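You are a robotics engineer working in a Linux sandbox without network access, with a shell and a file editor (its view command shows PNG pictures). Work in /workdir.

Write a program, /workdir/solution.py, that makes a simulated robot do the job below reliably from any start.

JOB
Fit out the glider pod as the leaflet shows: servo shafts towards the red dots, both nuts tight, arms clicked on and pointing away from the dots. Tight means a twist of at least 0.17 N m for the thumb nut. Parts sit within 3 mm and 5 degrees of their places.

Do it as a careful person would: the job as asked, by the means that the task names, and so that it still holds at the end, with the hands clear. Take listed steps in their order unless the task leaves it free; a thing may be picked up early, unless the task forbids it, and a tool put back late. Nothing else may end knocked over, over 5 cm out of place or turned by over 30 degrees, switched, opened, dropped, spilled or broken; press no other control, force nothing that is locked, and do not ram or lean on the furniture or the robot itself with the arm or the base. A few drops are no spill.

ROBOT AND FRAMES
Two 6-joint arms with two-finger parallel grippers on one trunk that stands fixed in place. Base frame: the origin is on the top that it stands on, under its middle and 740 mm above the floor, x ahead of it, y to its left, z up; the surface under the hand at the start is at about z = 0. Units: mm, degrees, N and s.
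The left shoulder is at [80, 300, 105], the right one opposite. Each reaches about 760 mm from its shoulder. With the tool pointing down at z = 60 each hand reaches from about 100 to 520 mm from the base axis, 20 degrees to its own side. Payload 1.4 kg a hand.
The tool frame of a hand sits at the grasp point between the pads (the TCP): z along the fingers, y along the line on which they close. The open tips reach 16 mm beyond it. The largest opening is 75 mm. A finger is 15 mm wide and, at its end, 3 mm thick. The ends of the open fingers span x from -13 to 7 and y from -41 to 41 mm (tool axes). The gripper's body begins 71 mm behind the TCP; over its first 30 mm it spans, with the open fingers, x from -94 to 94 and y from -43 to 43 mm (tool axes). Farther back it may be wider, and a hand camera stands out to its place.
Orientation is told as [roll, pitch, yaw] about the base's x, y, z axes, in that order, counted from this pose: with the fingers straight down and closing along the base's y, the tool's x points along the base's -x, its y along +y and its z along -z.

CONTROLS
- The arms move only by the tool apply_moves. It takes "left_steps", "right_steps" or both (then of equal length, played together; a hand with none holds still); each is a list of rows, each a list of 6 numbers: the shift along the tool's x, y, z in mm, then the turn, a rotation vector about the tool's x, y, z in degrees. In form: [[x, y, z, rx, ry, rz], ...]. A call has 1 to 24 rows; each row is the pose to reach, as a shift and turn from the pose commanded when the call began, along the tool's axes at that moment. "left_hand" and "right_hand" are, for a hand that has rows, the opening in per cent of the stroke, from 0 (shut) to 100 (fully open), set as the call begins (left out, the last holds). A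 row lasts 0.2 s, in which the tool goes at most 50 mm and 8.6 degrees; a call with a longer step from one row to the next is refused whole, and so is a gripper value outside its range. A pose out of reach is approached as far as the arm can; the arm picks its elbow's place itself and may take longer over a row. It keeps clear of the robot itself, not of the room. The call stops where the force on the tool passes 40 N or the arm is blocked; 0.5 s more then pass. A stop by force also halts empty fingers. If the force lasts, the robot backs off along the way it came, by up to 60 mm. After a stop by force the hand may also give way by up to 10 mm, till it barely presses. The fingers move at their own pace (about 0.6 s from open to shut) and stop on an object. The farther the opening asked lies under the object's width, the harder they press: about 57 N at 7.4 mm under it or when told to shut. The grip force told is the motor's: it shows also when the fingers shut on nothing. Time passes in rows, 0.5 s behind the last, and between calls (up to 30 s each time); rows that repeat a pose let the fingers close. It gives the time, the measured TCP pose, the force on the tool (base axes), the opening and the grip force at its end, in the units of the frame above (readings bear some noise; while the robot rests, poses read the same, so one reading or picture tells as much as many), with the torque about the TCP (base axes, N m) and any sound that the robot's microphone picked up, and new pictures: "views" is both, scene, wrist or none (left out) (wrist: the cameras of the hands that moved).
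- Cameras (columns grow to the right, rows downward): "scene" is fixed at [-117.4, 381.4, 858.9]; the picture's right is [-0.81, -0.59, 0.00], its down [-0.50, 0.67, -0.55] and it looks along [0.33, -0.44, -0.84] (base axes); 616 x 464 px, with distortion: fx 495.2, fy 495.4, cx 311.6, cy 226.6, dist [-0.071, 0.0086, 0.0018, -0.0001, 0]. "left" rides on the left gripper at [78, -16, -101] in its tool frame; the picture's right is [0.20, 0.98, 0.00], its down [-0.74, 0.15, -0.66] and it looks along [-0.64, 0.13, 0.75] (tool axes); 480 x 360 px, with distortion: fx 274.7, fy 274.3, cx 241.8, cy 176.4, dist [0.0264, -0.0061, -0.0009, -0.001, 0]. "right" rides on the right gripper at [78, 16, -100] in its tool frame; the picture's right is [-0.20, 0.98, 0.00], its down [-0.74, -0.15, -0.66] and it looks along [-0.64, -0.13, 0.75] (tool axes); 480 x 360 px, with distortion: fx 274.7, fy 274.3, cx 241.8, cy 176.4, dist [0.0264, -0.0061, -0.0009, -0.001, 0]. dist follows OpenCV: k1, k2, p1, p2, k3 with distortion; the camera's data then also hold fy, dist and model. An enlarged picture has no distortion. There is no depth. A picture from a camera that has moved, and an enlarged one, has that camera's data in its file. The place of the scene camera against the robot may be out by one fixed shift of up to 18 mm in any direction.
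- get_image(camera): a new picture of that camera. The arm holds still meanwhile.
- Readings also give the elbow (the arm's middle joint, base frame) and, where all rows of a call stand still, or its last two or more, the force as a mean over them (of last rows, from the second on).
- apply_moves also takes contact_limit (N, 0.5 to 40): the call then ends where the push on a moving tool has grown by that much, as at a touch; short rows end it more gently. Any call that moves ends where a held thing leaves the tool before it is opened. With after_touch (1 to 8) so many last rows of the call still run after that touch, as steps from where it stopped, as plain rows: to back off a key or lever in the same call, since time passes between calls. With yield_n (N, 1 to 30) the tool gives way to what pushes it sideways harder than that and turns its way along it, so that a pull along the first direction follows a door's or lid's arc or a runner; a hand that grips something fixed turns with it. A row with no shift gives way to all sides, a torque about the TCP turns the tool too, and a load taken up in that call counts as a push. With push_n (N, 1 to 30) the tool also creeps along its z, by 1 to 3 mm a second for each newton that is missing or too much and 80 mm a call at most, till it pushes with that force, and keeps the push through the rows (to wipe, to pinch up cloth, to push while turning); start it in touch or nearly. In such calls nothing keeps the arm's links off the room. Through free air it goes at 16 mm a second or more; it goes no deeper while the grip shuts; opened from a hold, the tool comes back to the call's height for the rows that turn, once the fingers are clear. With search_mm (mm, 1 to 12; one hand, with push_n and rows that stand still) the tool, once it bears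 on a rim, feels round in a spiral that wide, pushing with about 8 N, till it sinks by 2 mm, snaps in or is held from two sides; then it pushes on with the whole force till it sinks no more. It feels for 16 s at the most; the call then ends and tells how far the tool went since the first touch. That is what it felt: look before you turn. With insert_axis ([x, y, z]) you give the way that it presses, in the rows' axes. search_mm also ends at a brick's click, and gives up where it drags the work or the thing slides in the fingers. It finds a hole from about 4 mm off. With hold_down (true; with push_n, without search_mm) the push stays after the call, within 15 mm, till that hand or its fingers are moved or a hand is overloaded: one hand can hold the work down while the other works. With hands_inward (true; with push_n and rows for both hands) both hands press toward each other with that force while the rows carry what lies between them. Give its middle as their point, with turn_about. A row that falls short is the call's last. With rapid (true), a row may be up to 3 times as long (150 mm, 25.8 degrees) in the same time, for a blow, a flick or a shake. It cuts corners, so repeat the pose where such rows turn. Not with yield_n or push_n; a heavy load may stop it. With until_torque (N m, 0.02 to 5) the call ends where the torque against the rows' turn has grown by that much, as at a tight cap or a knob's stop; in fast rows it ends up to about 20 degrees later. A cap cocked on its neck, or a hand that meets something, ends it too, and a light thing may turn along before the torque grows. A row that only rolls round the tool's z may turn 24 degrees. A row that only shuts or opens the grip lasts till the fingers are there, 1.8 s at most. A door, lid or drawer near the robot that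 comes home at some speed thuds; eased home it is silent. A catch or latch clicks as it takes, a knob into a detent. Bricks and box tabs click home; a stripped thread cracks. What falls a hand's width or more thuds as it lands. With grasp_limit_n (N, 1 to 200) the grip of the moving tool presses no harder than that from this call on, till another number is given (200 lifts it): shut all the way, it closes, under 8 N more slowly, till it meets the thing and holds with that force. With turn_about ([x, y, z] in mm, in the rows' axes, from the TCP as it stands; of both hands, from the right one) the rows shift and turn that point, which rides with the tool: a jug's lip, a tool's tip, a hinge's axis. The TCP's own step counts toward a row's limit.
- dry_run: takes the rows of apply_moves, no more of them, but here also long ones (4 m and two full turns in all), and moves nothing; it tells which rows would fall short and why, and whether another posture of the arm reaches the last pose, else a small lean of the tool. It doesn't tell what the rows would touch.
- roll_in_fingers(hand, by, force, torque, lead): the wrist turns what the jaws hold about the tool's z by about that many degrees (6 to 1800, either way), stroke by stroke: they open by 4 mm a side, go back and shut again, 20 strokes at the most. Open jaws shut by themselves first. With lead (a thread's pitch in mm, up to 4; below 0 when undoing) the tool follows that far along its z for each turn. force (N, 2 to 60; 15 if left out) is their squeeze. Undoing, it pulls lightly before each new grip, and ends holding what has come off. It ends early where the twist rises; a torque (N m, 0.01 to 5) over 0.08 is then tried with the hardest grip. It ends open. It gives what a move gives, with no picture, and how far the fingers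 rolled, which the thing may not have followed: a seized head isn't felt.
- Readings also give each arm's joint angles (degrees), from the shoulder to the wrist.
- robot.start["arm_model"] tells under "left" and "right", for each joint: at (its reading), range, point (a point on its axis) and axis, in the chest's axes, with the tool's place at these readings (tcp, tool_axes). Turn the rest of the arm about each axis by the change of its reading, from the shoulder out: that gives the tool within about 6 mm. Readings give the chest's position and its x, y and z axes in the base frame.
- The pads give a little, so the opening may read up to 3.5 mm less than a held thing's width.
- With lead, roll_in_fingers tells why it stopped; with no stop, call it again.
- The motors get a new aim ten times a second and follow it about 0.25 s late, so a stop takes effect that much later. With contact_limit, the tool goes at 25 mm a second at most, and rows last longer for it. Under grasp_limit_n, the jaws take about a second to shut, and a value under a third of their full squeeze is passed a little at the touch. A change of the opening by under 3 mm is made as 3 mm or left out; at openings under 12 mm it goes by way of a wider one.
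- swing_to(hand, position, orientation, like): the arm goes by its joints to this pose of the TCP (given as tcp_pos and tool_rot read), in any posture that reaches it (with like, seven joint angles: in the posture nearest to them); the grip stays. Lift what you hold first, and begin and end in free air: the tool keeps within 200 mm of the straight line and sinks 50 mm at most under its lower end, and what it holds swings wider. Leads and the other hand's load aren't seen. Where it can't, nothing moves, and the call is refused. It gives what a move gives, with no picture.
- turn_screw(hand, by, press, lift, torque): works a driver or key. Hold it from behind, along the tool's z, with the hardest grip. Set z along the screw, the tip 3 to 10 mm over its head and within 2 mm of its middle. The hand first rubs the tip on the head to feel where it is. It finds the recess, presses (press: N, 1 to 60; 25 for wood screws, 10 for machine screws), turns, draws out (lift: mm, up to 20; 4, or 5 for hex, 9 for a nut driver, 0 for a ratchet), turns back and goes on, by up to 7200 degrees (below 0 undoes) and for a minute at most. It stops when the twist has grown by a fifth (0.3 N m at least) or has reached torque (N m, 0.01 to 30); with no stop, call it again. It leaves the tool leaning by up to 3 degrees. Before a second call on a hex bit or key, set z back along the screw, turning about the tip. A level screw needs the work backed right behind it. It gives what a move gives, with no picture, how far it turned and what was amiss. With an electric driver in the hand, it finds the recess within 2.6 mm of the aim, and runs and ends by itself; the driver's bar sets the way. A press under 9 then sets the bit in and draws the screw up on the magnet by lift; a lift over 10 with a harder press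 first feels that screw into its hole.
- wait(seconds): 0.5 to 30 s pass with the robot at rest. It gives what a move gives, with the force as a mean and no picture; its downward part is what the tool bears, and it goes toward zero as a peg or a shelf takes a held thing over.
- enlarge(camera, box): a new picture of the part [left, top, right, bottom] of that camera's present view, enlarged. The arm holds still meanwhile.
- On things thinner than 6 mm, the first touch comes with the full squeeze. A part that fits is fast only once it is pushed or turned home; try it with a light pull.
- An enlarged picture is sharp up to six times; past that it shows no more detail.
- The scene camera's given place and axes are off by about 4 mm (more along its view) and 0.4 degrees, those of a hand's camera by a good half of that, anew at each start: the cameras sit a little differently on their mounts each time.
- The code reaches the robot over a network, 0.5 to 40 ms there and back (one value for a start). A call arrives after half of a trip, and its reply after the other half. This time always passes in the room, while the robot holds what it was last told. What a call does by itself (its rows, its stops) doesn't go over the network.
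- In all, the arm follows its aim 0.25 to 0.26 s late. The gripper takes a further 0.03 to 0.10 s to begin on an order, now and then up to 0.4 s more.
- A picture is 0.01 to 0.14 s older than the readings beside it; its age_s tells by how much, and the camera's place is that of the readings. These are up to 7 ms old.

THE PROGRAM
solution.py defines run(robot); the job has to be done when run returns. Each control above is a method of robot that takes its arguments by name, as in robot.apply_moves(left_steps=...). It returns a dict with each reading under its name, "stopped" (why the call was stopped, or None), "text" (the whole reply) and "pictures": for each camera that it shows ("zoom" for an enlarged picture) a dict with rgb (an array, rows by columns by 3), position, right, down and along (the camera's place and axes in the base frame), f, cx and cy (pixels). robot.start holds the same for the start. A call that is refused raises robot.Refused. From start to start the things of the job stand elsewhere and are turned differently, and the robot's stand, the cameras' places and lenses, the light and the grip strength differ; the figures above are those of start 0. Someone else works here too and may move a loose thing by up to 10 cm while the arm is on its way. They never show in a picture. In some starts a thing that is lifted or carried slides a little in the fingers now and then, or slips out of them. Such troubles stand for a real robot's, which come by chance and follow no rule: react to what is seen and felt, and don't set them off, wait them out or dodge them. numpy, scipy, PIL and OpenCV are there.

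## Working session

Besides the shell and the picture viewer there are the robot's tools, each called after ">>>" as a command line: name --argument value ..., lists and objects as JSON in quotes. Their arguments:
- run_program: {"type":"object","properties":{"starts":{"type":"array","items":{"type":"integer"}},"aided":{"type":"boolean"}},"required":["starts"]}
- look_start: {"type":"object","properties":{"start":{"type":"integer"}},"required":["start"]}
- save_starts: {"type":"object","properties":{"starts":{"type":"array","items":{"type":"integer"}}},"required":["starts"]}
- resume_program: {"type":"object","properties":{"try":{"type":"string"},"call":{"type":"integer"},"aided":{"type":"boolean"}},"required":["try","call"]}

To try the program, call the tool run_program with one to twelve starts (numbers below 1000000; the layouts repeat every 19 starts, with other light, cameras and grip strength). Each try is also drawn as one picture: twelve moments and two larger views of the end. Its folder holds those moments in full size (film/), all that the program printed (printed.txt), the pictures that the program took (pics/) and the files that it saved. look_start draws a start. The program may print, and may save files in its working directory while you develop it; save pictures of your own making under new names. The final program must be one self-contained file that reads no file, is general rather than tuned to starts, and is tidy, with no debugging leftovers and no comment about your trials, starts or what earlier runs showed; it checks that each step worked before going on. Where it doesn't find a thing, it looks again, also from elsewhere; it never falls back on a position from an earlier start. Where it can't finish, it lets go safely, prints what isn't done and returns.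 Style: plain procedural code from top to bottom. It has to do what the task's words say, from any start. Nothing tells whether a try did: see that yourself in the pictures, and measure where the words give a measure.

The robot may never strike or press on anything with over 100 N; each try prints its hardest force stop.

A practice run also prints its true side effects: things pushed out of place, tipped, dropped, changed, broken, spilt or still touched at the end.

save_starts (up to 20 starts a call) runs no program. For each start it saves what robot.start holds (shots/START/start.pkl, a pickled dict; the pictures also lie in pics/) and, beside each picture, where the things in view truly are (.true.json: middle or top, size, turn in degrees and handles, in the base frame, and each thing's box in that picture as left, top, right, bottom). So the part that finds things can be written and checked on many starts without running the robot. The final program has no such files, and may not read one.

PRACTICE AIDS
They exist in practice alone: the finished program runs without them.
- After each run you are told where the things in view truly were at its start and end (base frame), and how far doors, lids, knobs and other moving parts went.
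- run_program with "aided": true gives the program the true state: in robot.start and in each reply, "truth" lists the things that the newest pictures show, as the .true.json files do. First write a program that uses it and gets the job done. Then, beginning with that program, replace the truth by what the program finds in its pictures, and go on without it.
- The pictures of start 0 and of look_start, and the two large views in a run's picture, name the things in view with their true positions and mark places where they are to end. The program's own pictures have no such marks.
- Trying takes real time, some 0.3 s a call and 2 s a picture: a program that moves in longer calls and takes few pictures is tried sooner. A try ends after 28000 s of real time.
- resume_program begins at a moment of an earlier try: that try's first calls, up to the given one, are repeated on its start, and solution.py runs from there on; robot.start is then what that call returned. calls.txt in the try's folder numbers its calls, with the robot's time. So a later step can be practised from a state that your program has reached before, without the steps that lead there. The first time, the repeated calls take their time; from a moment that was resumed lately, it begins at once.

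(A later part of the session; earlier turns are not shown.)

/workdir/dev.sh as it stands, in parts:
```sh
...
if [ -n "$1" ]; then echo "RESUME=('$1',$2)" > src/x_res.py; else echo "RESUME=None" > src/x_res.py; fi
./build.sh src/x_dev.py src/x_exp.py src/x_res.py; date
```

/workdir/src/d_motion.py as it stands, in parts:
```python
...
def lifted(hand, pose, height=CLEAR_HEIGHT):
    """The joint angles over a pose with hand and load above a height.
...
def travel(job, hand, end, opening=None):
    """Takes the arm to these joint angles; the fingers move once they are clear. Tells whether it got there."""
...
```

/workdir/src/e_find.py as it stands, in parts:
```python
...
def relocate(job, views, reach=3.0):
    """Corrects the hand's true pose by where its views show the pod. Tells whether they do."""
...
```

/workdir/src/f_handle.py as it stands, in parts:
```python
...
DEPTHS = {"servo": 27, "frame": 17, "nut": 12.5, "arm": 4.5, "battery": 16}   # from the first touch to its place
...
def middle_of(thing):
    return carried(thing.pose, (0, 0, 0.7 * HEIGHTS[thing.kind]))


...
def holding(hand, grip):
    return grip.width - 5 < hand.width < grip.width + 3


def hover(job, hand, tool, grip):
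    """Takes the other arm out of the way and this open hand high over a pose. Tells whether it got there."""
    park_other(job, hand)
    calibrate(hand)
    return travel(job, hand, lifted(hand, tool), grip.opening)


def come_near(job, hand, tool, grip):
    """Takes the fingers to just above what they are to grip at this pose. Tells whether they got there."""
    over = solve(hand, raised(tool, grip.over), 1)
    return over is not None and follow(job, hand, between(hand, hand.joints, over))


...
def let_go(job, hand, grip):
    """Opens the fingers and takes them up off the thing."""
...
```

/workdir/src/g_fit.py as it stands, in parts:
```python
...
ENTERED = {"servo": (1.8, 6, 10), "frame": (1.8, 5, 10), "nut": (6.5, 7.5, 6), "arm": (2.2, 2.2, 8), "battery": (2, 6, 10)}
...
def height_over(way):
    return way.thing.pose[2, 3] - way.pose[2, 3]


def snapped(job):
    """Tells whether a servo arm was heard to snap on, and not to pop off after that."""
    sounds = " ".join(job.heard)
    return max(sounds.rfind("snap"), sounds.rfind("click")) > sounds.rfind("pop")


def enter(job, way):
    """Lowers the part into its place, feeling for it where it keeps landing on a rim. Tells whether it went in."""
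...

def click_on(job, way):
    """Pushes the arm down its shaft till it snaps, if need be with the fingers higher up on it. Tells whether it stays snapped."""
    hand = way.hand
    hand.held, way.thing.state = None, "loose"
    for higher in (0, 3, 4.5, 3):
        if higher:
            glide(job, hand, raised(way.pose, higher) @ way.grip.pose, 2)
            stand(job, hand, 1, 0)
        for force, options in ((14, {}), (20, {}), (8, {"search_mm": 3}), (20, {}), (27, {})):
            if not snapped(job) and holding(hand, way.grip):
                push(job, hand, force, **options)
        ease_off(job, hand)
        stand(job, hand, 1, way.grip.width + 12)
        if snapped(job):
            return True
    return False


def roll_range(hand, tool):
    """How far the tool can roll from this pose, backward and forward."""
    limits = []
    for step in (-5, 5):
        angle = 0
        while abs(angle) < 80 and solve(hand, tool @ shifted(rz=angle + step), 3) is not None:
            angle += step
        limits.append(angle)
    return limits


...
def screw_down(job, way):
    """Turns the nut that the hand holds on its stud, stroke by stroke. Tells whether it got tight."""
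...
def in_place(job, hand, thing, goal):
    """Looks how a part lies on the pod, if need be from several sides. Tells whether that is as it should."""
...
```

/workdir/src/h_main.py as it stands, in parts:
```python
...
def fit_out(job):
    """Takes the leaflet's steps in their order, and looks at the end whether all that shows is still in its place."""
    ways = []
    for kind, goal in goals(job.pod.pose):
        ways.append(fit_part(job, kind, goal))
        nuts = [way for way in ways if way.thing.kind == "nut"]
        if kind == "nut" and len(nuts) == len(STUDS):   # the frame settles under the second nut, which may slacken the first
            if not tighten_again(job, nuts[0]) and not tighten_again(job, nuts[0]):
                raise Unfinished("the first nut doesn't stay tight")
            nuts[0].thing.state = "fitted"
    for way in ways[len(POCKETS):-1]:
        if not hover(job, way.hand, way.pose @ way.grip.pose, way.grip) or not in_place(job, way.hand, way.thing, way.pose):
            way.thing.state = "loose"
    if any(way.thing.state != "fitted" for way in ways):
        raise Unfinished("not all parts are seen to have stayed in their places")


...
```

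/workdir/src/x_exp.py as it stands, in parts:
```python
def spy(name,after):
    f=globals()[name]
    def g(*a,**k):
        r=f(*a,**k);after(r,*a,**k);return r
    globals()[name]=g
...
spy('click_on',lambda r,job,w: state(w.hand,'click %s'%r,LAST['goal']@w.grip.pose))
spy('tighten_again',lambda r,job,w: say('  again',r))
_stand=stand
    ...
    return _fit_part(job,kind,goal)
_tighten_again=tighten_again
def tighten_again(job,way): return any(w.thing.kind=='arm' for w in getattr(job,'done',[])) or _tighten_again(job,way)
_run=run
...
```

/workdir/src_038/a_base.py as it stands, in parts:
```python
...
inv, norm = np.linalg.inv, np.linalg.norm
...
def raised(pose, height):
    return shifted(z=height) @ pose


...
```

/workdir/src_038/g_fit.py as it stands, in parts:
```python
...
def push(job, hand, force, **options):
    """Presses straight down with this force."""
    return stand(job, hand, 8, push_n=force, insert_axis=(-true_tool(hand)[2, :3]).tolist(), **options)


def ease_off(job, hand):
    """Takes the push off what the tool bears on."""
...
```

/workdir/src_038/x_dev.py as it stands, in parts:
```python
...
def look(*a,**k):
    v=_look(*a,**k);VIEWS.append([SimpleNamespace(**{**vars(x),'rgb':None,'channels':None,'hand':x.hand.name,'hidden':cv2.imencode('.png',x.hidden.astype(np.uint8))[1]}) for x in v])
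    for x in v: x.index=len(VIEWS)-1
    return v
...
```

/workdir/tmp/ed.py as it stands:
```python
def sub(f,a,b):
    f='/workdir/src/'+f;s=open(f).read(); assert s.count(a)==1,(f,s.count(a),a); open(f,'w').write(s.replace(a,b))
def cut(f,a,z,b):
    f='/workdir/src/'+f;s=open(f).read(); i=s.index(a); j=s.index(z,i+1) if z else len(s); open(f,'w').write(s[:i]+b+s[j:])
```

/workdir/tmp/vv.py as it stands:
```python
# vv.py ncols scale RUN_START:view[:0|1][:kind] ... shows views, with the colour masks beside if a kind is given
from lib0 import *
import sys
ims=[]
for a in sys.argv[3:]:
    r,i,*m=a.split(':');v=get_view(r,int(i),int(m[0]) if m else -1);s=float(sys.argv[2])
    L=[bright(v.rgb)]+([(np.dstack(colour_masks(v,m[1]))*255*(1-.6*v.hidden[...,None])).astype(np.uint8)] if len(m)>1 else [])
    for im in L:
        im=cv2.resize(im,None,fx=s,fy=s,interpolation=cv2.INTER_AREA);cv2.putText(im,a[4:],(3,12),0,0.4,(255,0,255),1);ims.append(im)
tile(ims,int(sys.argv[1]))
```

```bash
cd /workdir; grep -v "^    v" runs/044_start216/log.txt | head -150 | cut -c1-170
```

```text
WAY #703 arm right 11.60 0 True o30 [ 340.67 -237.21   16.12] 0.91 
  #708 near True [ 10.4  14.1 105.3  58.5  91.3  12.1] [-2.51  0.23 -2.22 -0.17 -0.56 -0.01] F [2.3 1.5 2.7] M [-0.04  0.08  0.  ] w 30.40 0.00 t 985.20
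    shut dz 0.27 [-1.21 -0.09 -0.26] 11.40
  #718 pick True  F [ 0.6 -0.2 -0.7] M [ 0.04 -0.04 -0.05] w 11.40 58.00 t 991.40
  low 52 52 32 32 28 17 21 63 63 63 63 53 53 53 53 31 63 70 77 82 88 88 88 89
  #737 lined True [-0.08 -0.51  1.75  0.11  0.19 -0.41] F [-1. -1.  0.] M [-0.02  0.01 -0.01] w 11.40 57.80 t 1005.40
  #739 enter True [-0.53  0.09  0.73  0.01  0.1  -0.31] F [0.8 1.  2.6] M [-0.03  0.02 -0.01] w 11.40 57.60 t 1007.90
  #740 push 14  [  0.55   0.4   15.2   -1.75 179.57   2.48] F [ 2.2  2.3 12.2] M [-0.16  0.04  0.  ] w 11.40 58.40 t 1010.00
  #741 push 20  [  0.61   0.49  14.12  -1.66 179.11   4.33] F [ 1.5  0.3 20. ] M [-0.32  0.11 -0.01] w 11.40 58.40 t 1012.10
  #742 apply_moves   the right tool went since the first touch: [0.0, 0.2, 0.1]
  #742 push 8 {'search_mm': 3} [  1.07  -0.4   15.05  -0.7  179.47   4.82] F [ 0.9  1.3 11.9] M [-0.05  0.07  0.05] w 11.40 58.00 t 1028.80
  #743 push 20  [  0.57   0.07  14.2   -1.53 179.14   5.9 ] F [ 2.   0.6 19.5] M [-0.25  0.07 -0.01] w 11.40 58.40 t 1031.00
  #744 push 27  [  0.04   0.28  13.03  -1.59 178.93   8.09] F [-0.7 -2.3 24.7] M [-0.35  0.16  0.04] w 11.40 57.80 t 1033.10
  #759 push 14  [  1.71   1.23  13.68   0.12 178.99   1.12] F [ 2.3  2.7 11.8] M [-0.36  0.09  0.02] w 11.80 58.10 t 1049.60
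  #760 push 20  [  1.47   1.18  12.81   0.04 178.43   2.79] F [ 2.2  1.4 19.2] M [-0.43  0.11 -0.02] w 11.80 57.90 t 1051.70
  #761 apply_moves   the right tool went since the first touch: [0.1, 0.2, 1.2]
  #761 push 8 {'search_mm': 3} [  1.31   1.52  14.66   0.59 178.78   0.76] F [ 1.6  0.2 11.9] M [-0.16  0.06  0.07] w 11.00 57.80 t 1068.40
  #762 push 20  [  1.3    1.41  13.62  -0.08 178.65   2.18] F [ 2.5 -2.5 17.9] M [-0.1   0.08  0.01] w 11.00 57.80 t 1070.50
  #763 push 27  [  0.77   1.28  12.86  -0.16 178.11   3.54] F [ 1.2 -1.8 24.3] M [-0.24  0.12 -0.02] w 11.40 57.60 t 1072.70
  #778 push 14  [ -0.65   1.53  12.92   0.16 179.49   0.67] F [ 0.9  0.3 11.6] M [-0.31  0.13 -0.01] w 12.20 57.80 t 1089.10
  #779 push 20  [ -0.79   1.42  11.87   0.11 179.15   2.22] F [ 1.9  0.7 19. ] M [-0.31  0.16 -0.01] w 12.20 58.60 t 1091.20
  #780 apply_moves   the right tool went since the first touch: [0.2, 0.2, -0.5]
  #780 push 8 {'search_mm': 3} [ -0.56   1.35  12.11  -0.16 179.67   1.49] F [ 1.2 -1.  11.4] M [-0.02  0.04 -0.12] w 12.20 58.00 t 1107.90
  #781 push 20  [ -0.37   1.52  11.28   0.13 179.55   2.25] F [ 1.7 -0.7 19.9] M [-0.35  0.1  -0.01] w 12.20 58.00 t 1110.00
  #782 push 27  [ -0.72   1.28  10.43   0.24 179.11   3.14] F [ 1.7 -1.1 25. ] M [-0.55  0.21 -0.03] w 12.20 58.20 t 1112.10
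  #797 push 14  [ -0.09   1.32  12.48   0.59 179.16   1.74] F [ 1.4  0.  10. ] M [-0.25  0.03 -0.03] w 12.20 57.60 t 1128.70
  #798 push 20  [ -0.32   1.11  11.61   0.68 178.8    3.42] F [ 2.6  0.5 17.7] M [-0.43  0.12  0.03] w 12.20 58.60 t 1130.90
  #799 apply_moves   the right tool went since the first touch: [0.2, 0.2, 0.0]
  #799 push 8 {'search_mm': 3} [ -0.22   1.13  11.97   0.26 179.41   3.19] F [-1.6 -3.9 10.9] M [ 0.02 -0.12 -0.14] w 12.20 58.20 t 1147.60
  #800 push 20  [ -0.13   0.83  11.42   0.53 179.17   4.25] F [ 2.2  1.2 19.3] M [-0.47  0.16  0.  ] w 12.20 58.00 t 1149.70
  #801 push 27  [ -0.27   0.77  10.55   0.45 178.52   5.12] F [ 0.4 -2.2 24.8] M [-0.52  0.16  0.  ] w 12.20 57.70 t 1151.80
  #811 click False [-0.98  1.69  1.89 -1.87  0.14  0.4 ] F [-0.3  0.3 -0.2] M [ 0.04 -0.04  0.02] w 23.90 0.10 t 1162.60
  in_place False [-0.02  0.01  0.63 -0.   -0.   -2.97]
  around [('battery', 491, 4, 1), ('arm', 289, 7, 71), ('arm', 289, -237, 15)]
CK 840
WAY #840 arm left 11.60 0 True o30 [288.93   6.51  71.33] -2.13 
  #847 near True [44.7 32.4 67.5 83.3 87.3 54.3] [-0.63 -1.94  2.66 -0.49  0.35  0.01] F [ 3.6 -3.4  1.6] M [ 0.03  0.02 -0.01] w 30.00 0.10 t 1202.10
    shut dz 0.91 [ 0.64  0.05 -1.11] 11.00
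  #857 pick True  F [-1.5  1.6 -1.2] M [0.03 0.   0.  ] w 11.00 57.80 t 1208.40
  low 88 88 88 88 89
  #871 lined True [-0.26 -0.37  4.28 -0.19 -0.27 -0.01] F [ 1.3 -1.   1. ] M [-0.01 -0.02 -0.06] w 11.00 58.20 t 1215.40
  #873 push 8  [-2.85 -0.88  2.73 -1.07 -0.6  -0.08] F [ 0.6 -0.2  5.2] M [ 0.06 -0.03 -0.02] w 11.00 58.20 t 1219.30
  #893 lined True [ 0.14 -0.29  0.1   0.17  0.04 -0.48] F [-1.8  1.9 -0.1] M [ 0.    0.   -0.02] w 11.00 58.10 t 1230.60
  #895 push 8  [-0.17 -0.75  5.83 -1.18 -0.82 -0.35] F [ 1.  -1.   8.7] M [ 0.08 -0.07 -0.03] w 11.00 58.00 t 1234.20
  #896 apply_moves   the left tool went since the first touch: [-0.2, -0.5, 0.0]
  #896 push 8 {'search_mm': 4} [-0.79 -1.91  5.56 -1.75 -0.84 -0.73] F [-0.9  2.5  9.5] M [ 0.06 -0.13  0.04] w 11.00 58.10 t 1250.90
  #924 lined True [-0.04 -0.27  0.37  0.04 -0.25  0.23] F [ 0.9 -0.6  0.4] M [-0.02  0.02 -0.01] w 11.00 57.60 t 1267.40
  #926 push 8  [-0.27 -0.71  6.31 -1.1  -1.21  0.17] F [ 1.5 -1.5  8.5] M [ 0.05 -0.08 -0.03] w 11.00 58.40 t 1271.20
  #927 apply_moves   the left tool went since the first touch: [-0.1, -0.5, -0.1]
  #927 push 8 {'search_mm': 4} [-0.52 -1.71  5.67 -1.   -0.7  -0.45] F [ 0.8  1.5 10.7] M [ 0.04 -0.08 -0.05] w 11.00 58.60 t 1287.90
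  #945 lined True [ 0.04 -0.19  3.84  0.06 -0.33 -0.32] F [ 0.7 -0.5  0. ] M [-0.03  0.03  0.01] w 11.00 58.60 t 1299.40
  #947 push 8  [-0.38 -0.1   6.26 -1.36 -1.5  -0.27] F [ 1.6 -0.6  9.1] M [ 0.07 -0.06 -0.02] w 11.00 58.10 t 1303.30
  #948 apply_moves   the left tool went since the first touch: [-0.1, -0.4, 0.0]
  #948 push 8 {'search_mm': 4} [-1.15 -1.31  5.86 -1.26 -1.19 -0.88] F [-1.2  2.6  9.9] M [ 0.02 -0.05 -0.02] w 11.00 58.30 t 1320.00
  #974 lined True [-0.21  0.17  0.29 -0.39 -0.2  -0.16] F [ 0.4 -1.4  0.1] M [0.01 0.02 0.  ] w 11.00 58.30 t 1335.10
  #976 push 8  [-0.73 -0.17  6.02 -1.9  -1.4  -0.12] F [ 1.9 -0.8  7.9] M [ 0.08 -0.04 -0.02] w 11.00 57.90 t 1338.90
  #977 apply_moves   the left tool went since the first touch: [-0.1, -0.5, -0.1]
  #977 push 8 {'search_mm': 4} [-1.74 -1.53  5.84 -1.63 -0.78 -0.53] F [ 1.2  0.2 10.6] M [ 0.01 -0.09 -0.04] w 11.00 58.10 t 1355.60
  #983 enter False [ 0.88 -5.    9.45 -0.43  0.2  -0.08] F [-3.1  1.8 -1.4] M [-0.01  0.02  0.01] w 11.00 57.80 t 1361.70
  low 88 88 88 82 82 77 62 48 35 18 14 16
  #998 put True at [152.  -8.   0.]  F [ 1.1 -0.1 -0.6] M [-0.04 -0.01 -0.02] w 23.20 0.10 t 1375.70
    lie search 2 arm up sh 0.99 at [152. -11.   0.]
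    lie examine 2 arm up sh 0.99 at [152. -11.   0.]
  around [('battery', 491, 4, 1), ('arm', 289, -237, 15), ('arm', 153, -11, 0)]
CK 1019
WAY #1036 arm left 11.60 0 True o30 [152.54 -10.61   0.02] -73.12 
  #1041 near True [70.5 24.2 95.5 62.1 87.6 -2.5] [ 1.02 -1.17 -1.78 -0.21 -0.21  0.27] F [0.8 0.4 0.9] M [ 0.03 -0.01 -0.04] w 30.80 0.10 t 1414.30
    shut dz 1.54 [-1.1  -0.38 -1.47] 11.40
  #1051 pick True  F [ 0.9  1.3 -1.7] M [-0.01  0.03  0.02] w 11.40 58.10 t 1420.50
  low 13 14 25 41 55 75 80 82 82 88 88 88 89
  #1065 lined True [-0.35  0.34  0.92  0.39  0.26 -0.3 ] F [-0.7  0.1  1.2] M [-0.03  0.02 -0.01] w 11.40 57.90 t 1430.00
  #1067 enter True [-0.09 -1.09  0.75  0.1   0.06 -0.29] F [ 3.6 -1.5  2.7] M [ 0.04 -0.07 -0.03] w 11.40 57.70 t 1432.60
  #1068 push 14  [  0.05  -1.13  16.49  -2.37 179.08  -2.87] F [ 4.3 -3.1 12.4] M [ 0.09 -0.08  0.  ] w 11.40 57.70 t 1434.70
  #1069 apply_moves   heard: snap
  #1069 push 20  [ -0.03  -0.76  15.18  -2.53 178.4   -4.86] F [ 2.6 -0.5 19.1] M [ 0.22 -0.1  -0.03] w 11.40 57.50 t 1436.80
  #1079 click True [-0.57 -1.18  1.24  0.66  0.24 -1.69] F [-0.9  0.9  1. ] M [-0.02  0.03  0.01] w 23.20 0.10 t 1446.40
  in_place True [ 0.02 -0.09 -0.7   0.01  0.    1.62]
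CK 1084
WAY #1088 arm right 11.60 0 True o30 [ 288.96 -236.97   15.29] 0.33 
  #1093 near True [ 12.6   3.8 117.7  56.9  91.3  14.3] [-2.05  1.07 -1.23  0.16 -0.43 -0.11] F [-0.3 -1.2  0.9] M [0.01 0.06 0.  ] w 30.00 0.00 t 1458.30
    shut dz -0.79 [ 0.66 -0.9   0.89] 11.80
  #1102 pick False  F [ 0.   0.5 -0.5] M [ 0.03 -0.02  0.02] w 23.60 0.10 t 1466.30
  around [('battery', 491, 4, 1), ('arm', 289, -238, 15)]
CK 1118
WAY #1122 arm right 11.60 0 True o30 [ 289.21 -237.74   15.5 ] 1.31 
  #1127 near True [ 12.4   3.1 118.2  56.8  91.1  14.4] [-0.47  0.5  -2.01 -0.13 -0.54 -0.24] F [-0.2  0.   1.6] M [-0.01  0.07 -0.01] w 30.40 0.10 t 1490.10
    shut dz -0.52 [-0.73 -0.1   0.9 ] 11.80
  #1136 pick False  F [-0.7 -0.8 -0.9] M [-0.02 -0.02  0.  ] w 23.60 0.10 t 1498.00
  around [('battery', 491, 4, 1), ('arm', 289, -237, 16)]
CK 1152
WAY #1156 arm right 11.60 12 True o30 [ 288.51 -236.97   15.83] 0.67 
  #1161 near True [ 14.   -8.4 128.5  46.4  93.8  16. ] [-1.76  0.21 -0.5  -0.39 -0.4   0.04] F [0.6 0.8 2.2] M [-0.03  0.1   0.04] w 30.40 0.10 t 1521.50
    shut dz 0.44 [-0.1   0.43 -0.93] 11.40
  #1171 pick True  F [ 0.2 -0.6 -0.8] M [-0.02  0.01  0.02] w 11.40 58.30 t 1527.70
  low 76 79 79 78 78 78 44 29 20 20 13 13 13 13 13 13 13 14 14 14 13 13 13 23 35 51 70 77 90 93 93 93 88 88 89
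  #1198 lined True [ 0.28 -0.28 -1.07 -0.09  0.14  0.37] F [0.8 0.  0.8] M [ 0.02 -0.01 -0.04] w 11.40 58.10 t 1547.90
  #1200 enter True [ 1.59 -0.14 -0.89 -0.02 -0.16  0.4 ] F [1.3 1.4 2.5] M [-0.03  0.05  0.01] w 11.40 57.80 t 1550.20
  #1201 push 14  [ -3.08   0.43  14.48   1.28 166.78   2.35] F [-0.2 -2.  10.7] M [-0.15  0.09  0.03] w 11.40 58.30 t 1552.30
  #1202 push 20  [ -3.01   0.16  13.3    0.96 166.     4.15] F [-0.3 -1.5 18.6] M [-0.26  0.09 -0.02] w 11.40 58.50 t 1554.50
  #1203 apply_moves   the right tool went since the first touch: [0.2, 0.3, 0.1]
  #1203 push 8 {'search_mm': 3} [ -3.13   0.43  14.42   2.79 165.29   2.66] F [ 2.   2.  13.7] M [-0.2   0.04  0.04] w 11.40 57.90 t 1571.30
  #1204 push 20  [ -3.8    0.66  13.38   1.85 164.76   3.84] F [-0.2 -0.8 20.2] M [-0.31  0.11 -0.04] w 11.40 58.20 t 1573.40
  #1205 push 27  [ -4.     0.21  12.18   1.49 164.31   4.95] F [-1.8 -3.2 24.5] M [-0.33  0.08 -0.05] w 11.40 57.70 t 1575.50
  #1222 push 14  [ -5.92   0.06  13.21  -0.3  167.74   1.78] F [ 1.7  2.6 12.3] M [-0.22  0.01 -0.07] w 11.40 58.00 t 1595.30
  #1223 push 20  [ -6.03  -0.63  12.25  -0.43 166.98   3.44] F [ 0.  -0.7 18.1] M [-0.29  0.03 -0.03] w 11.40 57.60 t 1597.40
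  #1224 apply_moves   the right tool went since the first touch: [0.1, 0.2, 0.1]
  #1224 push 8 {'search_mm': 3} [ -6.05  -0.41  12.8    0.73 166.79   2.13] F [-3.7 -7.8 10.2] M [-0.09 -0.06  0.07] w 11.40 58.30 t 1614.10
  #1225 push 20  [ -6.83   0.24  11.99  -0.59 166.48   3.26] F [-2.  -2.8 19.6] M [-0.32  0.04 -0.08] w 11.40 57.80 t 1616.20
  #1226 push 27  [ -7.25   0.08  10.85  -0.55 165.82   4.6 ] F [-3.1 -4.8 24.2] M [-0.31  0.   -0.08] w 11.40 58.70 t 1618.40
  #1242 click False [3.91 0.85 6.49 0.72 1.   0.  ] F [-0.9 -1.2 -0.5] M [-0.07  0.    0.  ] w 23.90 0.00 t 1635.00
  in_place False [-0.02  0.06  0.61 -0.   -0.02  5.1 ]
  around [('battery', 489, 3, 3), ('arm', 288, 52, 71), ('arm?', 506, 16, 18)]
CK 1270
WAY #1270 arm left 11.60 0 True o30 [288.27  51.55  71.31] 5.94 
  #1277 near True [39.9 24.2 79.4 79.  87.6 47.6] [-0.35 -0.44 -0.78  0.03  0.    0.21] F [0.5 0.2 1.3] M [0.04 0.03 0.  ] w 30.40 0.10 t 1673.00
    shut dz 1.90 [-1.05 -0.14 -0.91] 11.00
  #1287 pick True  F [-0.4  1.1 -0.3] M [-0.01 -0.02 -0.03] w 11.00 57.70 t 1679.20
  low 88 88 88 88 89
  #1313 lined True [-0.37 -0.35 -1.36  0.13  0.18 -0.06] F [ 0.8 -0.9  0.7] M [-0.02  0.01  0.02] w 11.00 58.00 t 1691.80
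  #1315 push 8  [-1.33 -0.5   2.05 -1.15 -0.85 -0.02] F [ 2.2 -1.4  8.6] M [ 0.06 -0.08  0.01] w 11.00 57.70 t 1695.30
  #1343 lined True [-0.62 -0.34 -0.61  0.08 -0.03  1.1 ] F [ 0.3 -1.  -1.1] M [-0.03  0.01  0.03] w 11.00 58.00 t 1710.50
  #1345 push 8  [-1.41 -1.11  2.17 -0.9  -0.65  1.13] F [ 3.4 -3.5  8.7] M [ 0.08 -0.03  0.01] w 11.00 57.70 t 1714.10
  #1373 lined True [ 0.02 -0.11  0.65 -0.15 -0.08  0.84] F [-1.2  0.3 -0.3] M [-0.01  0.03  0.  ] w 11.00 58.00 t 1729.40
  #1375 push 8  [-1.72 -0.57  2.26 -1.04 -0.8   0.77] F [ 1.6 -0.3  8.4] M [ 0.13 -0.06 -0.03] w 11.00 58.30 t 1733.20
  #1376 apply_moves   the left tool went since the first touch: [-0.1, -0.4, -0.1]
  #1376 push 8 {'search_mm': 4} [-1.39 -1.02  1.94 -1.78 -0.6  -0.02] F [ 2.9 -1.8 11.1] M [ 0.04 -0.04  0.03] w 11.00 57.40 t 1749.90
  #1406 lined True [-0.18 -0.67  0.19 -0.14 -0.17 -0.06] F [-1.4  0.4 -0.9] M [-0.01 -0.03  0.02] w 11.00 57.90 t 1766.80
  #1408 push 8  [ 0.14 -2.43  5.66 -1.59 -1.61 -0.11] F [ 2.7 -1.4 10. ] M [ 0.07 -0.08  0.02] w 11.00 58.10 t 1770.30
  #1409 apply_moves   the left tool went since the first touch: [-0.2, -0.5, -0.1]
  #1409 push 8 {'search_mm': 4} [-0.9  -3.33  5.18 -1.2  -0.89 -0.53] F [-1.2  2.8  9.9] M [ 0.03 -0.13  0.05] w 11.00 58.40 t 1787.10
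  #1443 lined True [ 0.28  0.63 -0.24  0.03  0.07 -0.06] F [-1.5  1.3 -0.5] M [-0.03  0.    0.01] w 11.00 57.60 t 1806.80
  #1445 push 8  [ 0.14  0.08  5.5  -0.74 -0.75 -0.12] F [ 1.1 -0.7  8.7] M [ 0.04 -0.07 -0.04] w 11.00 58.20 t 1810.40
  #1446 apply_moves   the left tool went since the first touch: [-0.2, -0.3, -0.1]
  #1446 push 8 {'search_mm': 4} [ 0.02 -0.73  5.13 -0.81 -0.45 -0.73] F [ 1.5  1.5 10.1] M [0.06 0.01 0.03] w 11.00 58.10 t 1827.10
  #1452 enter False [ 4.96 -5.66  9.74 -0.25  0.08 -0.25] F [-2.   0.6 -1.4] M [-0.06  0.03 -0.05] w 11.00 58.20 t 1833.20
  low 88 88 82 82 70 63 14 14 14 16
  #1466 put True at [403.  67.   0.]  F [-0.4 -0.5 -0.6] M [-0.04  0.01  0.04] w 23.20 0.00 t 1846.60
    lie search 3 arm up sh 0.98 at [404.  64.   0.]
    lie examine 3 arm up sh 0.99 at [404.  65.   0.]
  around [('battery', 490, 3, -1), ('arm?', 506, 16, 18), ('arm', 404, 64, 0)]
CK 1499
WAY #1499 arm left 11.60 0 True o30 [404.26  64.5   -0.31] -103.01 
  #1505 near True [ 38.3  42.3  67.3  72.8  87.7 -64.9] [ 2.53 -0.51 -2.04 -0.23 -0.11  0.23] F [ 3.6 -3.   1.4] M [ 0.05 -0.01  0.04] w 30.00 0.10 t 1892.80
    shut dz 0.93 [-0.44 -0.75 -1.03] 11.40
  #1515 pick True  F [-1.   0.5 -1. ] M [ 0.    0.02 -0.01] w 11.40 57.70 t 1899.00
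  low 14 14 14 26 70 77 82 88 88 88 89
  #1541 lined True [-0.   -0.52  1.    0.13  0.07  0.02] F [-0.6  0.6  0.5] M [-0.02  0.01  0.06] w 11.40 57.70 t 1914.50
  #1545 enter True [-0.26 -0.27  1.27 -0.15 -0.43 -0.16] F [-1.2  1.5 -0.4] M [-0.03  0.    0.  ] w 11.40 58.00 t 1918.70
  #1546 push 14  [ -0.07  -0.68  16.54  -0.93 178.33  -2.17] F [ 1.1 -0.9 12.2] M [ 0.07 -0.1   0.04] w 11.40 57.80 t 1920.80
  #1547 apply_moves   heard: snap
```

```bash
cd /workdir && awk '/WAY #840/,/#896/' runs/044_start216/log.txt | cut -c1-150 | head -70; cat tmp/ov.py
```

```text
WAY #840 arm left 11.60 0 True o30 [288.93   6.51  71.33] -2.13 
    v13 find_again sh 0.44 44 [-4.35 -0.21  6.57  0.   -0.   -5.67]
    v13 find_again sh 0.90 90 [-2.31  0.03  3.43 -0.   -0.   11.56]
  #847 near True [44.7 32.4 67.5 83.3 87.3 54.3] [-0.63 -1.94  2.66 -0.49  0.35  0.01] F [ 3.6 -3.4  1.6] M [ 0.03  0.02 -0.01] w 30.00 0.10 t 1202.10
    v14 find_again sh 0.79 79 [ 0.61  0.1   0.21  0.   -0.    0.73]
    v14 find_again sh 0.80 80 [ 0.6   0.1   0.23  0.   -0.    0.75]
    shut dz 0.91 [ 0.64  0.05 -1.11] 11.00
    v15 find_held sh 0.67 67 [-0.45 -0.42  0.   -0.   -0.    1.59]
    v15 find_held sh 0.68 68 [-1.63 -0.09  1.19 -0.   -2.15  1.42]
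    v15 find_held sh 0.68 68 [-1.83 -0.02  1.44  0.04 -2.43  1.36]
    v15 find_held sh 0.72 72 [-3.13  1.28  3.41 -0.48 -7.31  1.87]
  #857 pick True  F [-1.5  1.6 -1.2] M [0.03 0.   0.  ] w 11.00 57.80 t 1208.40
  low 88 88 88 88 89
    v16 find_held sh 0.67 67 [-0.02 -0.04  0.   -0.   -0.    0.23]
    v16 find_held sh 0.72 72 [-1.17  0.35  1.9   0.02 -0.19 -0.08]
    v16 find_held sh 0.63 63 [-1.1   0.92  4.32 -0.21  5.57 -1.64]
    v16 find_held sh 0.66 66 [ -2.69   1.49   2.5   -0.09 -10.99   1.38]
    v16 relocate sh 0.81 531 [ 0.27  0.3  -0.2   0.29 -0.09  0.29]
    v17 find_held sh 0.63 63 [-0.02  0.07  0.   -0.   -0.   -0.26]
    v17 find_held sh 0.68 68 [-1.24  0.39  1.73 -0.02 -1.21 -0.24]
    v17 find_held sh 0.57 57 [-0.9   1.18  5.11 -0.25  7.38 -2.51]
    v17 find_held sh 0.67 67 [ -2.59   1.44   2.32  -0.12 -10.82   1.41]
    v17 relocate sh 0.79 511 [-0.19  0.15  0.05 -0.    0.01 -0.03]
    v18 find_held sh 0.64 64 [ 0.02 -0.01  0.   -0.   -0.    0.04]
    v18 find_held sh 0.66 66 [-1.17  0.26  1.22 -0.01 -2.32  0.12]
    v18 find_held sh 0.67 67 [-1.53  0.38  1.68 -0.15 -2.79  0.02]
    v18 find_held sh 0.66 66 [ -2.68   1.43   2.5   -0.07 -10.87   1.39]
    v18 relocate sh 0.81 526 [-0.4   0.15  0.22 -0.04 -0.07 -0.05]
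  #871 lined True [-0.26 -0.37  4.28 -0.19 -0.27 -0.01] F [ 1.3 -1.   1. ] M [-0.01 -0.02 -0.06] w 11.00 58.20 t 1215.40
  #873 push 8  [-2.85 -0.88  2.73 -1.07 -0.6  -0.08] F [ 0.6 -0.2  5.2] M [ 0.06 -0.03 -0.02] w 11.00 58.20 t 1219.30
    v19 find_held sh 0.66 66 [-0.04  0.06  0.   -0.   -0.   -0.24]
    v19 find_held sh 0.68 68 [-1.05  0.27  1.06  0.   -2.01 -0.05]
    v19 find_held sh 0.67 67 [-1.18  0.24  1.26  0.1  -2.09  0.15]
    v19 find_held sh 0.70 70 [ -2.57   1.41   2.21  -0.16 -10.95   1.51]
    v19 relocate sh 0.82 537 [ 0.09  0.19 -0.13 -0.    0.01 -0.01]
    v20 find_held sh 0.64 64 [ 0.05 -0.09  0.   -0.   -0.    0.35]
    v20 find_held sh 0.65 65 [-1.04  0.15  0.87  0.   -2.71  0.39]
    v20 find_held sh 0.59 59 [-0.71  0.77  3.18 -0.29  4.28 -1.56]
    v20 find_held sh 0.67 67 [ -2.47   1.29   2.3   -0.11 -10.34   1.86]
    v20 relocate sh 0.82 536 [-0.73  0.4   0.26 -0.03  0.02 -0.06]
    v21 find_held sh 0.63 63 [-0.01  0.06  0.   -0.   -0.   -0.18]
    v21 find_held sh 0.69 69 [-1.11  0.15  0.5   0.   -3.75  0.39]
    v21 find_held sh 0.59 59 [-1.33  1.    5.04 -0.32  5.77 -1.44]
    v21 find_held sh 0.63 63 [ -2.74   1.32   2.36  -0.14 -11.77   2.3 ]
    v21 relocate sh 0.81 528 [ 0.25 -0.19 -0.19 -0.02 -0.07 -0.02]
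    v22 find_held sh 0.61 61 [ 0.04 -0.1   0.   -0.   -0.    0.47]
    v22 find_held sh 0.64 64 [-1.26  0.34  2.04 -0.01 -0.56  0.08]
    v22 find_held sh 0.59 59 [-0.69  0.85  3.21 -0.28  4.56 -1.99]
    v22 find_held sh 0.64 64 [ -2.92   1.55   2.65  -0.02 -11.79   1.16]
    v22 relocate sh 0.81 527 [-0.15 -0.01  0.07  0.12  0.03 -0.07]
  #893 lined True [ 0.14 -0.29  0.1   0.17  0.04 -0.48] F [-1.8  1.9 -0.1] M [ 0.    0.   -0.02] w 11.00 58.10 t 1230.60
  #895 push 8  [-0.17 -0.75  5.83 -1.18 -0.82 -0.35] F [ 1.  -1.   8.7] M [ 0.08 -0.07 -0.03] w 11.00 58.00 t 1234.20
  #896 apply_moves   the left tool went since the first touch: [-0.2, -0.5, 0.0]
# ov.py RUN ncols view[:0|1] ...  overlays all logged fits of these views
from lib0 import *
import sys
V,F,job=pickle.load(open(f'/workdir/runs/{sys.argv[1]}/views.pkl','rb'));ims=[]
for a in sys.argv[3:]:
    i,j=(list(map(int,a.split(':')))+[-1])[:2];v=V[i][j];im=bright(v.rgb).copy()
    if v.hidden is not None: cv2.drawContours(im,cv2.findContours(v.hidden.astype(np.uint8),0,1)[0],-1,(0,120,255),1)
    for f,col in zip([f for f in F if f['view']==i],[(255,0,255),(0,255,255),(255,128,0),(0,255,0)]*3):
        v.camera=f['cams'][j]
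        for u in edge_places(v,visible_part(v,f['outline'],f['guess'],f['solids']),f['pose'])[1]: cv2.circle(im,(int(u[0]*8),int(u[1]*8)),8,col,-1,cv2.LINE_AA,3)
    cv2.putText(im,a,(3,14),0,0.5,(255,0,255),1);ims.append(im)
tile(ims,int(sys.argv[2]))
```

```bash
cd /workdir/tmp && OMP_NUM_THREADS=1 python vv.py 4 0.66 044_216:1 044_216:2 044_216:4 044_216:7 044_216:8 044_216:13 044_216:14 044_216:15 044_216:16 044_216:22 044_216:30 044_216:33
```

```text
(no output)
```

View /workdir/tmp/a.png

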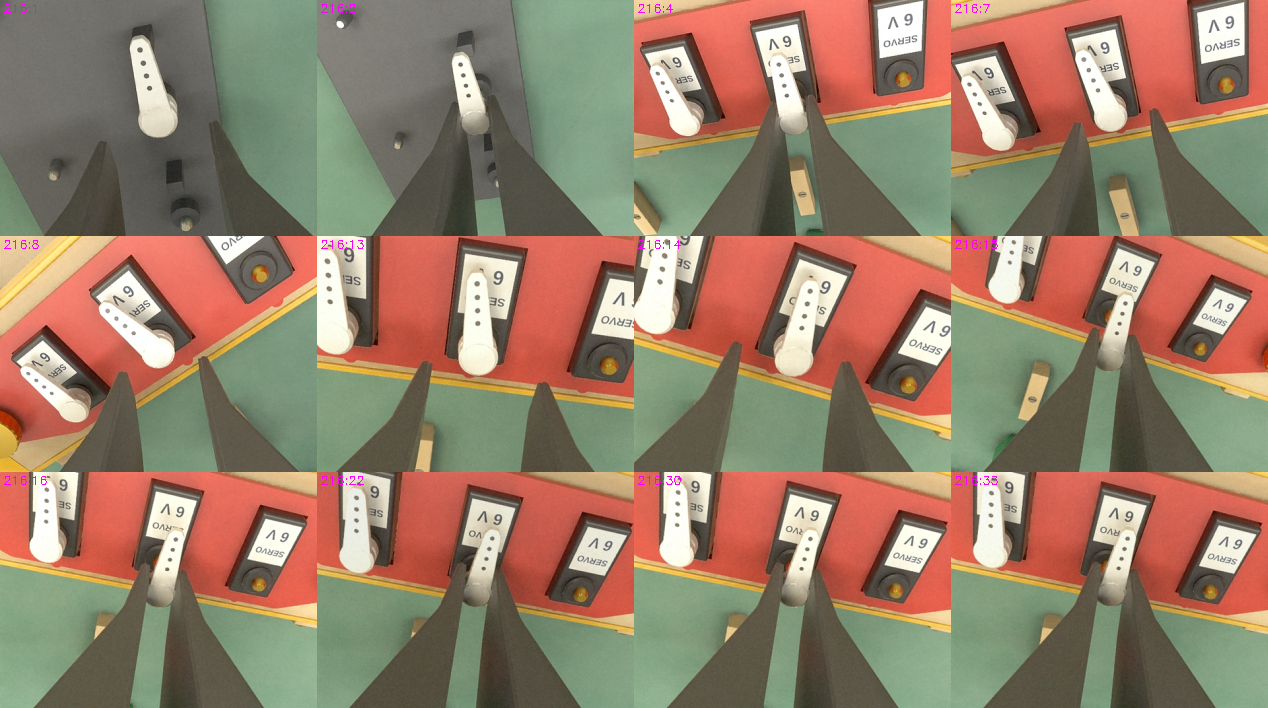

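```bash
cd /workdir/tmp && cat > e2.py <<'EOF'
from ed import *
cut('g_fit.py','def click_on(','def roll_range(','''def click_on(job, way):
    """Pushes the arm that the hand holds down its shaft till it snaps. Tells whether it stays snapped."""
    hand = way.hand
    hand.held, way.thing.state = None, "loose"
    for force, options in ((14, {}), (20, {}), (8, {"search_mm": 3}), (20, {}), (27, {})):
        if not snapped(job) and holding(hand, way.grip):
            push(job, hand, force, **options)
    ease_off(job, hand)
    return snapped(job)


''')
cut('g_fit.py','def tighten_again(',None,'''def fasten(job, way):
    """Makes the part fast that the hand has entered, and lets go. Tells whether it is fast and in its place."""
    kind = way.thing.kind
    fast = screw_down(job, way) if kind == "nut" else click_on(job, way) if kind == "arm" else True
    let_go(job, way.hand, way.grip)
    return in_place(job, way.hand, way.thing, way.pose) and fast


def fasten_again(job, way):
    """Takes a new hold of a nut on its stud or an arm on its shaft, twice if need be. Tells whether it is then fast and in its place."""
    thing, hand = way.thing, way.hand
    for _ in range(2):
        tool = way.pose @ way.grip.pose
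        if hover(job, hand, tool, way.grip) and come_near(job, hand, raised(tool, 5), way.grip):
            relocate(job, look(job, hand, middle_of(thing), 45))
            thing.pose = raised(way.pose, np.clip(height_over(way), 0, ENTERED[thing.kind][0] - 0.5))
            if grasp(job, hand, thing.pose @ way.grip.pose, way.grip) and fasten(job, way):
                return True
    return False


def install(job, way):
    """Takes the held part to the pod and makes it fast. Tells whether it is in its place."""
    thing, hand = way.thing, way.hand
    over = lifted(hand, raised(way.pose, DEPTHS[thing.kind] + 14) @ inv(thing.in_hand), 0)
    if not travel(job, hand, over) or not enter(job, way):
        return False
    return fasten(job, way) or thing.kind in ("nut", "arm") and fasten_again(job, way)
''')
sub('h_main.py','if not tighten_again(job, nuts[0]) and not tighten_again(job, nuts[0]):','if not fasten_again(job, nuts[0]):')
sub('x_exp.py',"spy('tighten_again',","spy('fasten_again',")
sub('x_exp.py','''_tighten_again=tighten_again
def tighten_again(job,way): return any(w.thing.kind=='arm' for w in getattr(job,'done',[])) or _tighten_again(job,way)''','''_fasten_again=fasten_again
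def fasten_again(job,way): return way.thing.kind=='nut' and any(w.thing.kind=='arm' for w in getattr(job,'done',[])) or _fasten_again(job,way)''')
EOF
python e2.py && cd .. && tail -5 src/g_fit.py && head -8 src/h_main.py && cat > src/x_force.py <<'EOF'

_grasp=grasp
def grasp(job,hand,tool,grip):
    if sys._getframe(1).f_code.co_name=='pick' and grip.width==11.6 and tool[2,3]<50: tool=raised(tool,-4)
    return _grasp(job,hand,tool,grip)
EOF
echo "RESUME=('040_start216',698)" > src/x_res.py && ./build.sh src/x_dev.py src/x_exp.py src/x_res.py src/x_force.py
```

```text
    thing, hand = way.thing, way.hand
    over = lifted(hand, raised(way.pose, DEPTHS[thing.kind] + 14) @ inv(thing.in_hand), 0)
    if not travel(job, hand, over) or not enter(job, way):
        return False
    return fasten(job, way) or thing.kind in ("nut", "arm") and fasten_again(job, way)


# ---------------------------------------------------------------- the job

def choose(job, kind, goal):
    """The best way to bring a loose part of this kind to the goal; where there is none, it looks around anew."""
    for turned in (6, -10, 14, None):
        loose = [thing for thing in job.things if thing.kind == kind and thing.state == "loose"]
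1999 solution.py
```

>>> resume_program --try "040_start216" --call 698

```text
start 216: the program ran to its end; ended at 1608 s after 637 calls; force stops 0; side effects: none; picture: runs/045_start216/film.png
truly, at the start (base frame, mm): standard servo middle [303.0, 262.0, 23.0], turned -162.0 degrees; standard servo middle [482.0, 133.0, 23.0], turned -111.0 degrees; clamp frame middle [414.0, -85.0, 18.0], turned -90.0 degrees; receiver battery middle [496.0, -5.0, 15.0], turned -110.0 degrees; servo arm middle [282.0, -243.0, 21.0], turned -90.0 degrees; servo arm middle [334.0, -243.0, 21.0], turned -90.0 degrees; servo arm middle [386.0, -243.0, 21.0], turned -90.0 degrees; thumb nut middle [496.0, -155.0, 7.0], turned -139.0 degrees; thumb nut middle [357.0, -166.0, 7.0], turned -6.0 degrees; top spar middle [394.0, 343.0, 15.0], turned 0.0 degrees; top spar middle [394.0, 374.0, 15.0], turned 0.0 degrees; trailing edge strip middle [394.0, 405.0, 18.0], turned 0.0 degrees; leading edge strip middle [394.0, 436.0, 20.0], turned 0.0 degrees; slotted spar middle [394.0, 467.0, 19.0], turned 0.0 degrees; slotted spar middle [394.0, 498.0, 19.0], turned 0.0 degrees; wing joiner rod middle [467.0, 625.0, 24.0], turned -90.0 degrees
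truly, at the end (base frame, mm): standard servo middle [285.0, 45.0, 53.0], turned -90.0 degrees; standard servo middle [285.0, -45.0, 53.0], turned -90.0 degrees; standard servo middle [285.0, 0.0, 53.0], turned -90.0 degrees; clamp frame middle [285.0, 1.0, 60.0], turned -90.0 degrees; receiver battery middle [496.0, -5.0, 15.0], turned -110.0 degrees; servo arm middle [282.0, -243.0, 21.0], turned -90.0 degrees; servo arm middle [285.0, -1.0, 76.0], turned -82.0 degrees; servo arm middle [284.0, -45.0, 76.0], turned -89.0 degrees; thumb nut middle [285.0, 90.0, 69.0], turned -78.0 degrees; thumb nut middle [285.0, -90.0, 69.0], turned 0.0 degrees; top spar middle [394.0, 374.0, 15.0], turned 0.0 degrees; trailing edge strip middle [394.0, 405.0, 18.0], turned 0.0 degrees; top spar middle [394.0, 343.0, 15.0], turned 0.0 degrees; leading edge strip middle [394.0, 436.0, 20.0], turned 0.0 degrees; slotted spar middle [394.0, 467.0, 19.0], turned 0.0 degrees; slotted spar middle [394.0, 498.0, 19.0], turned 0.0 degrees
Stopped: the arm doesn't go into its place. Not fitted: arm (2), battery (1).
```

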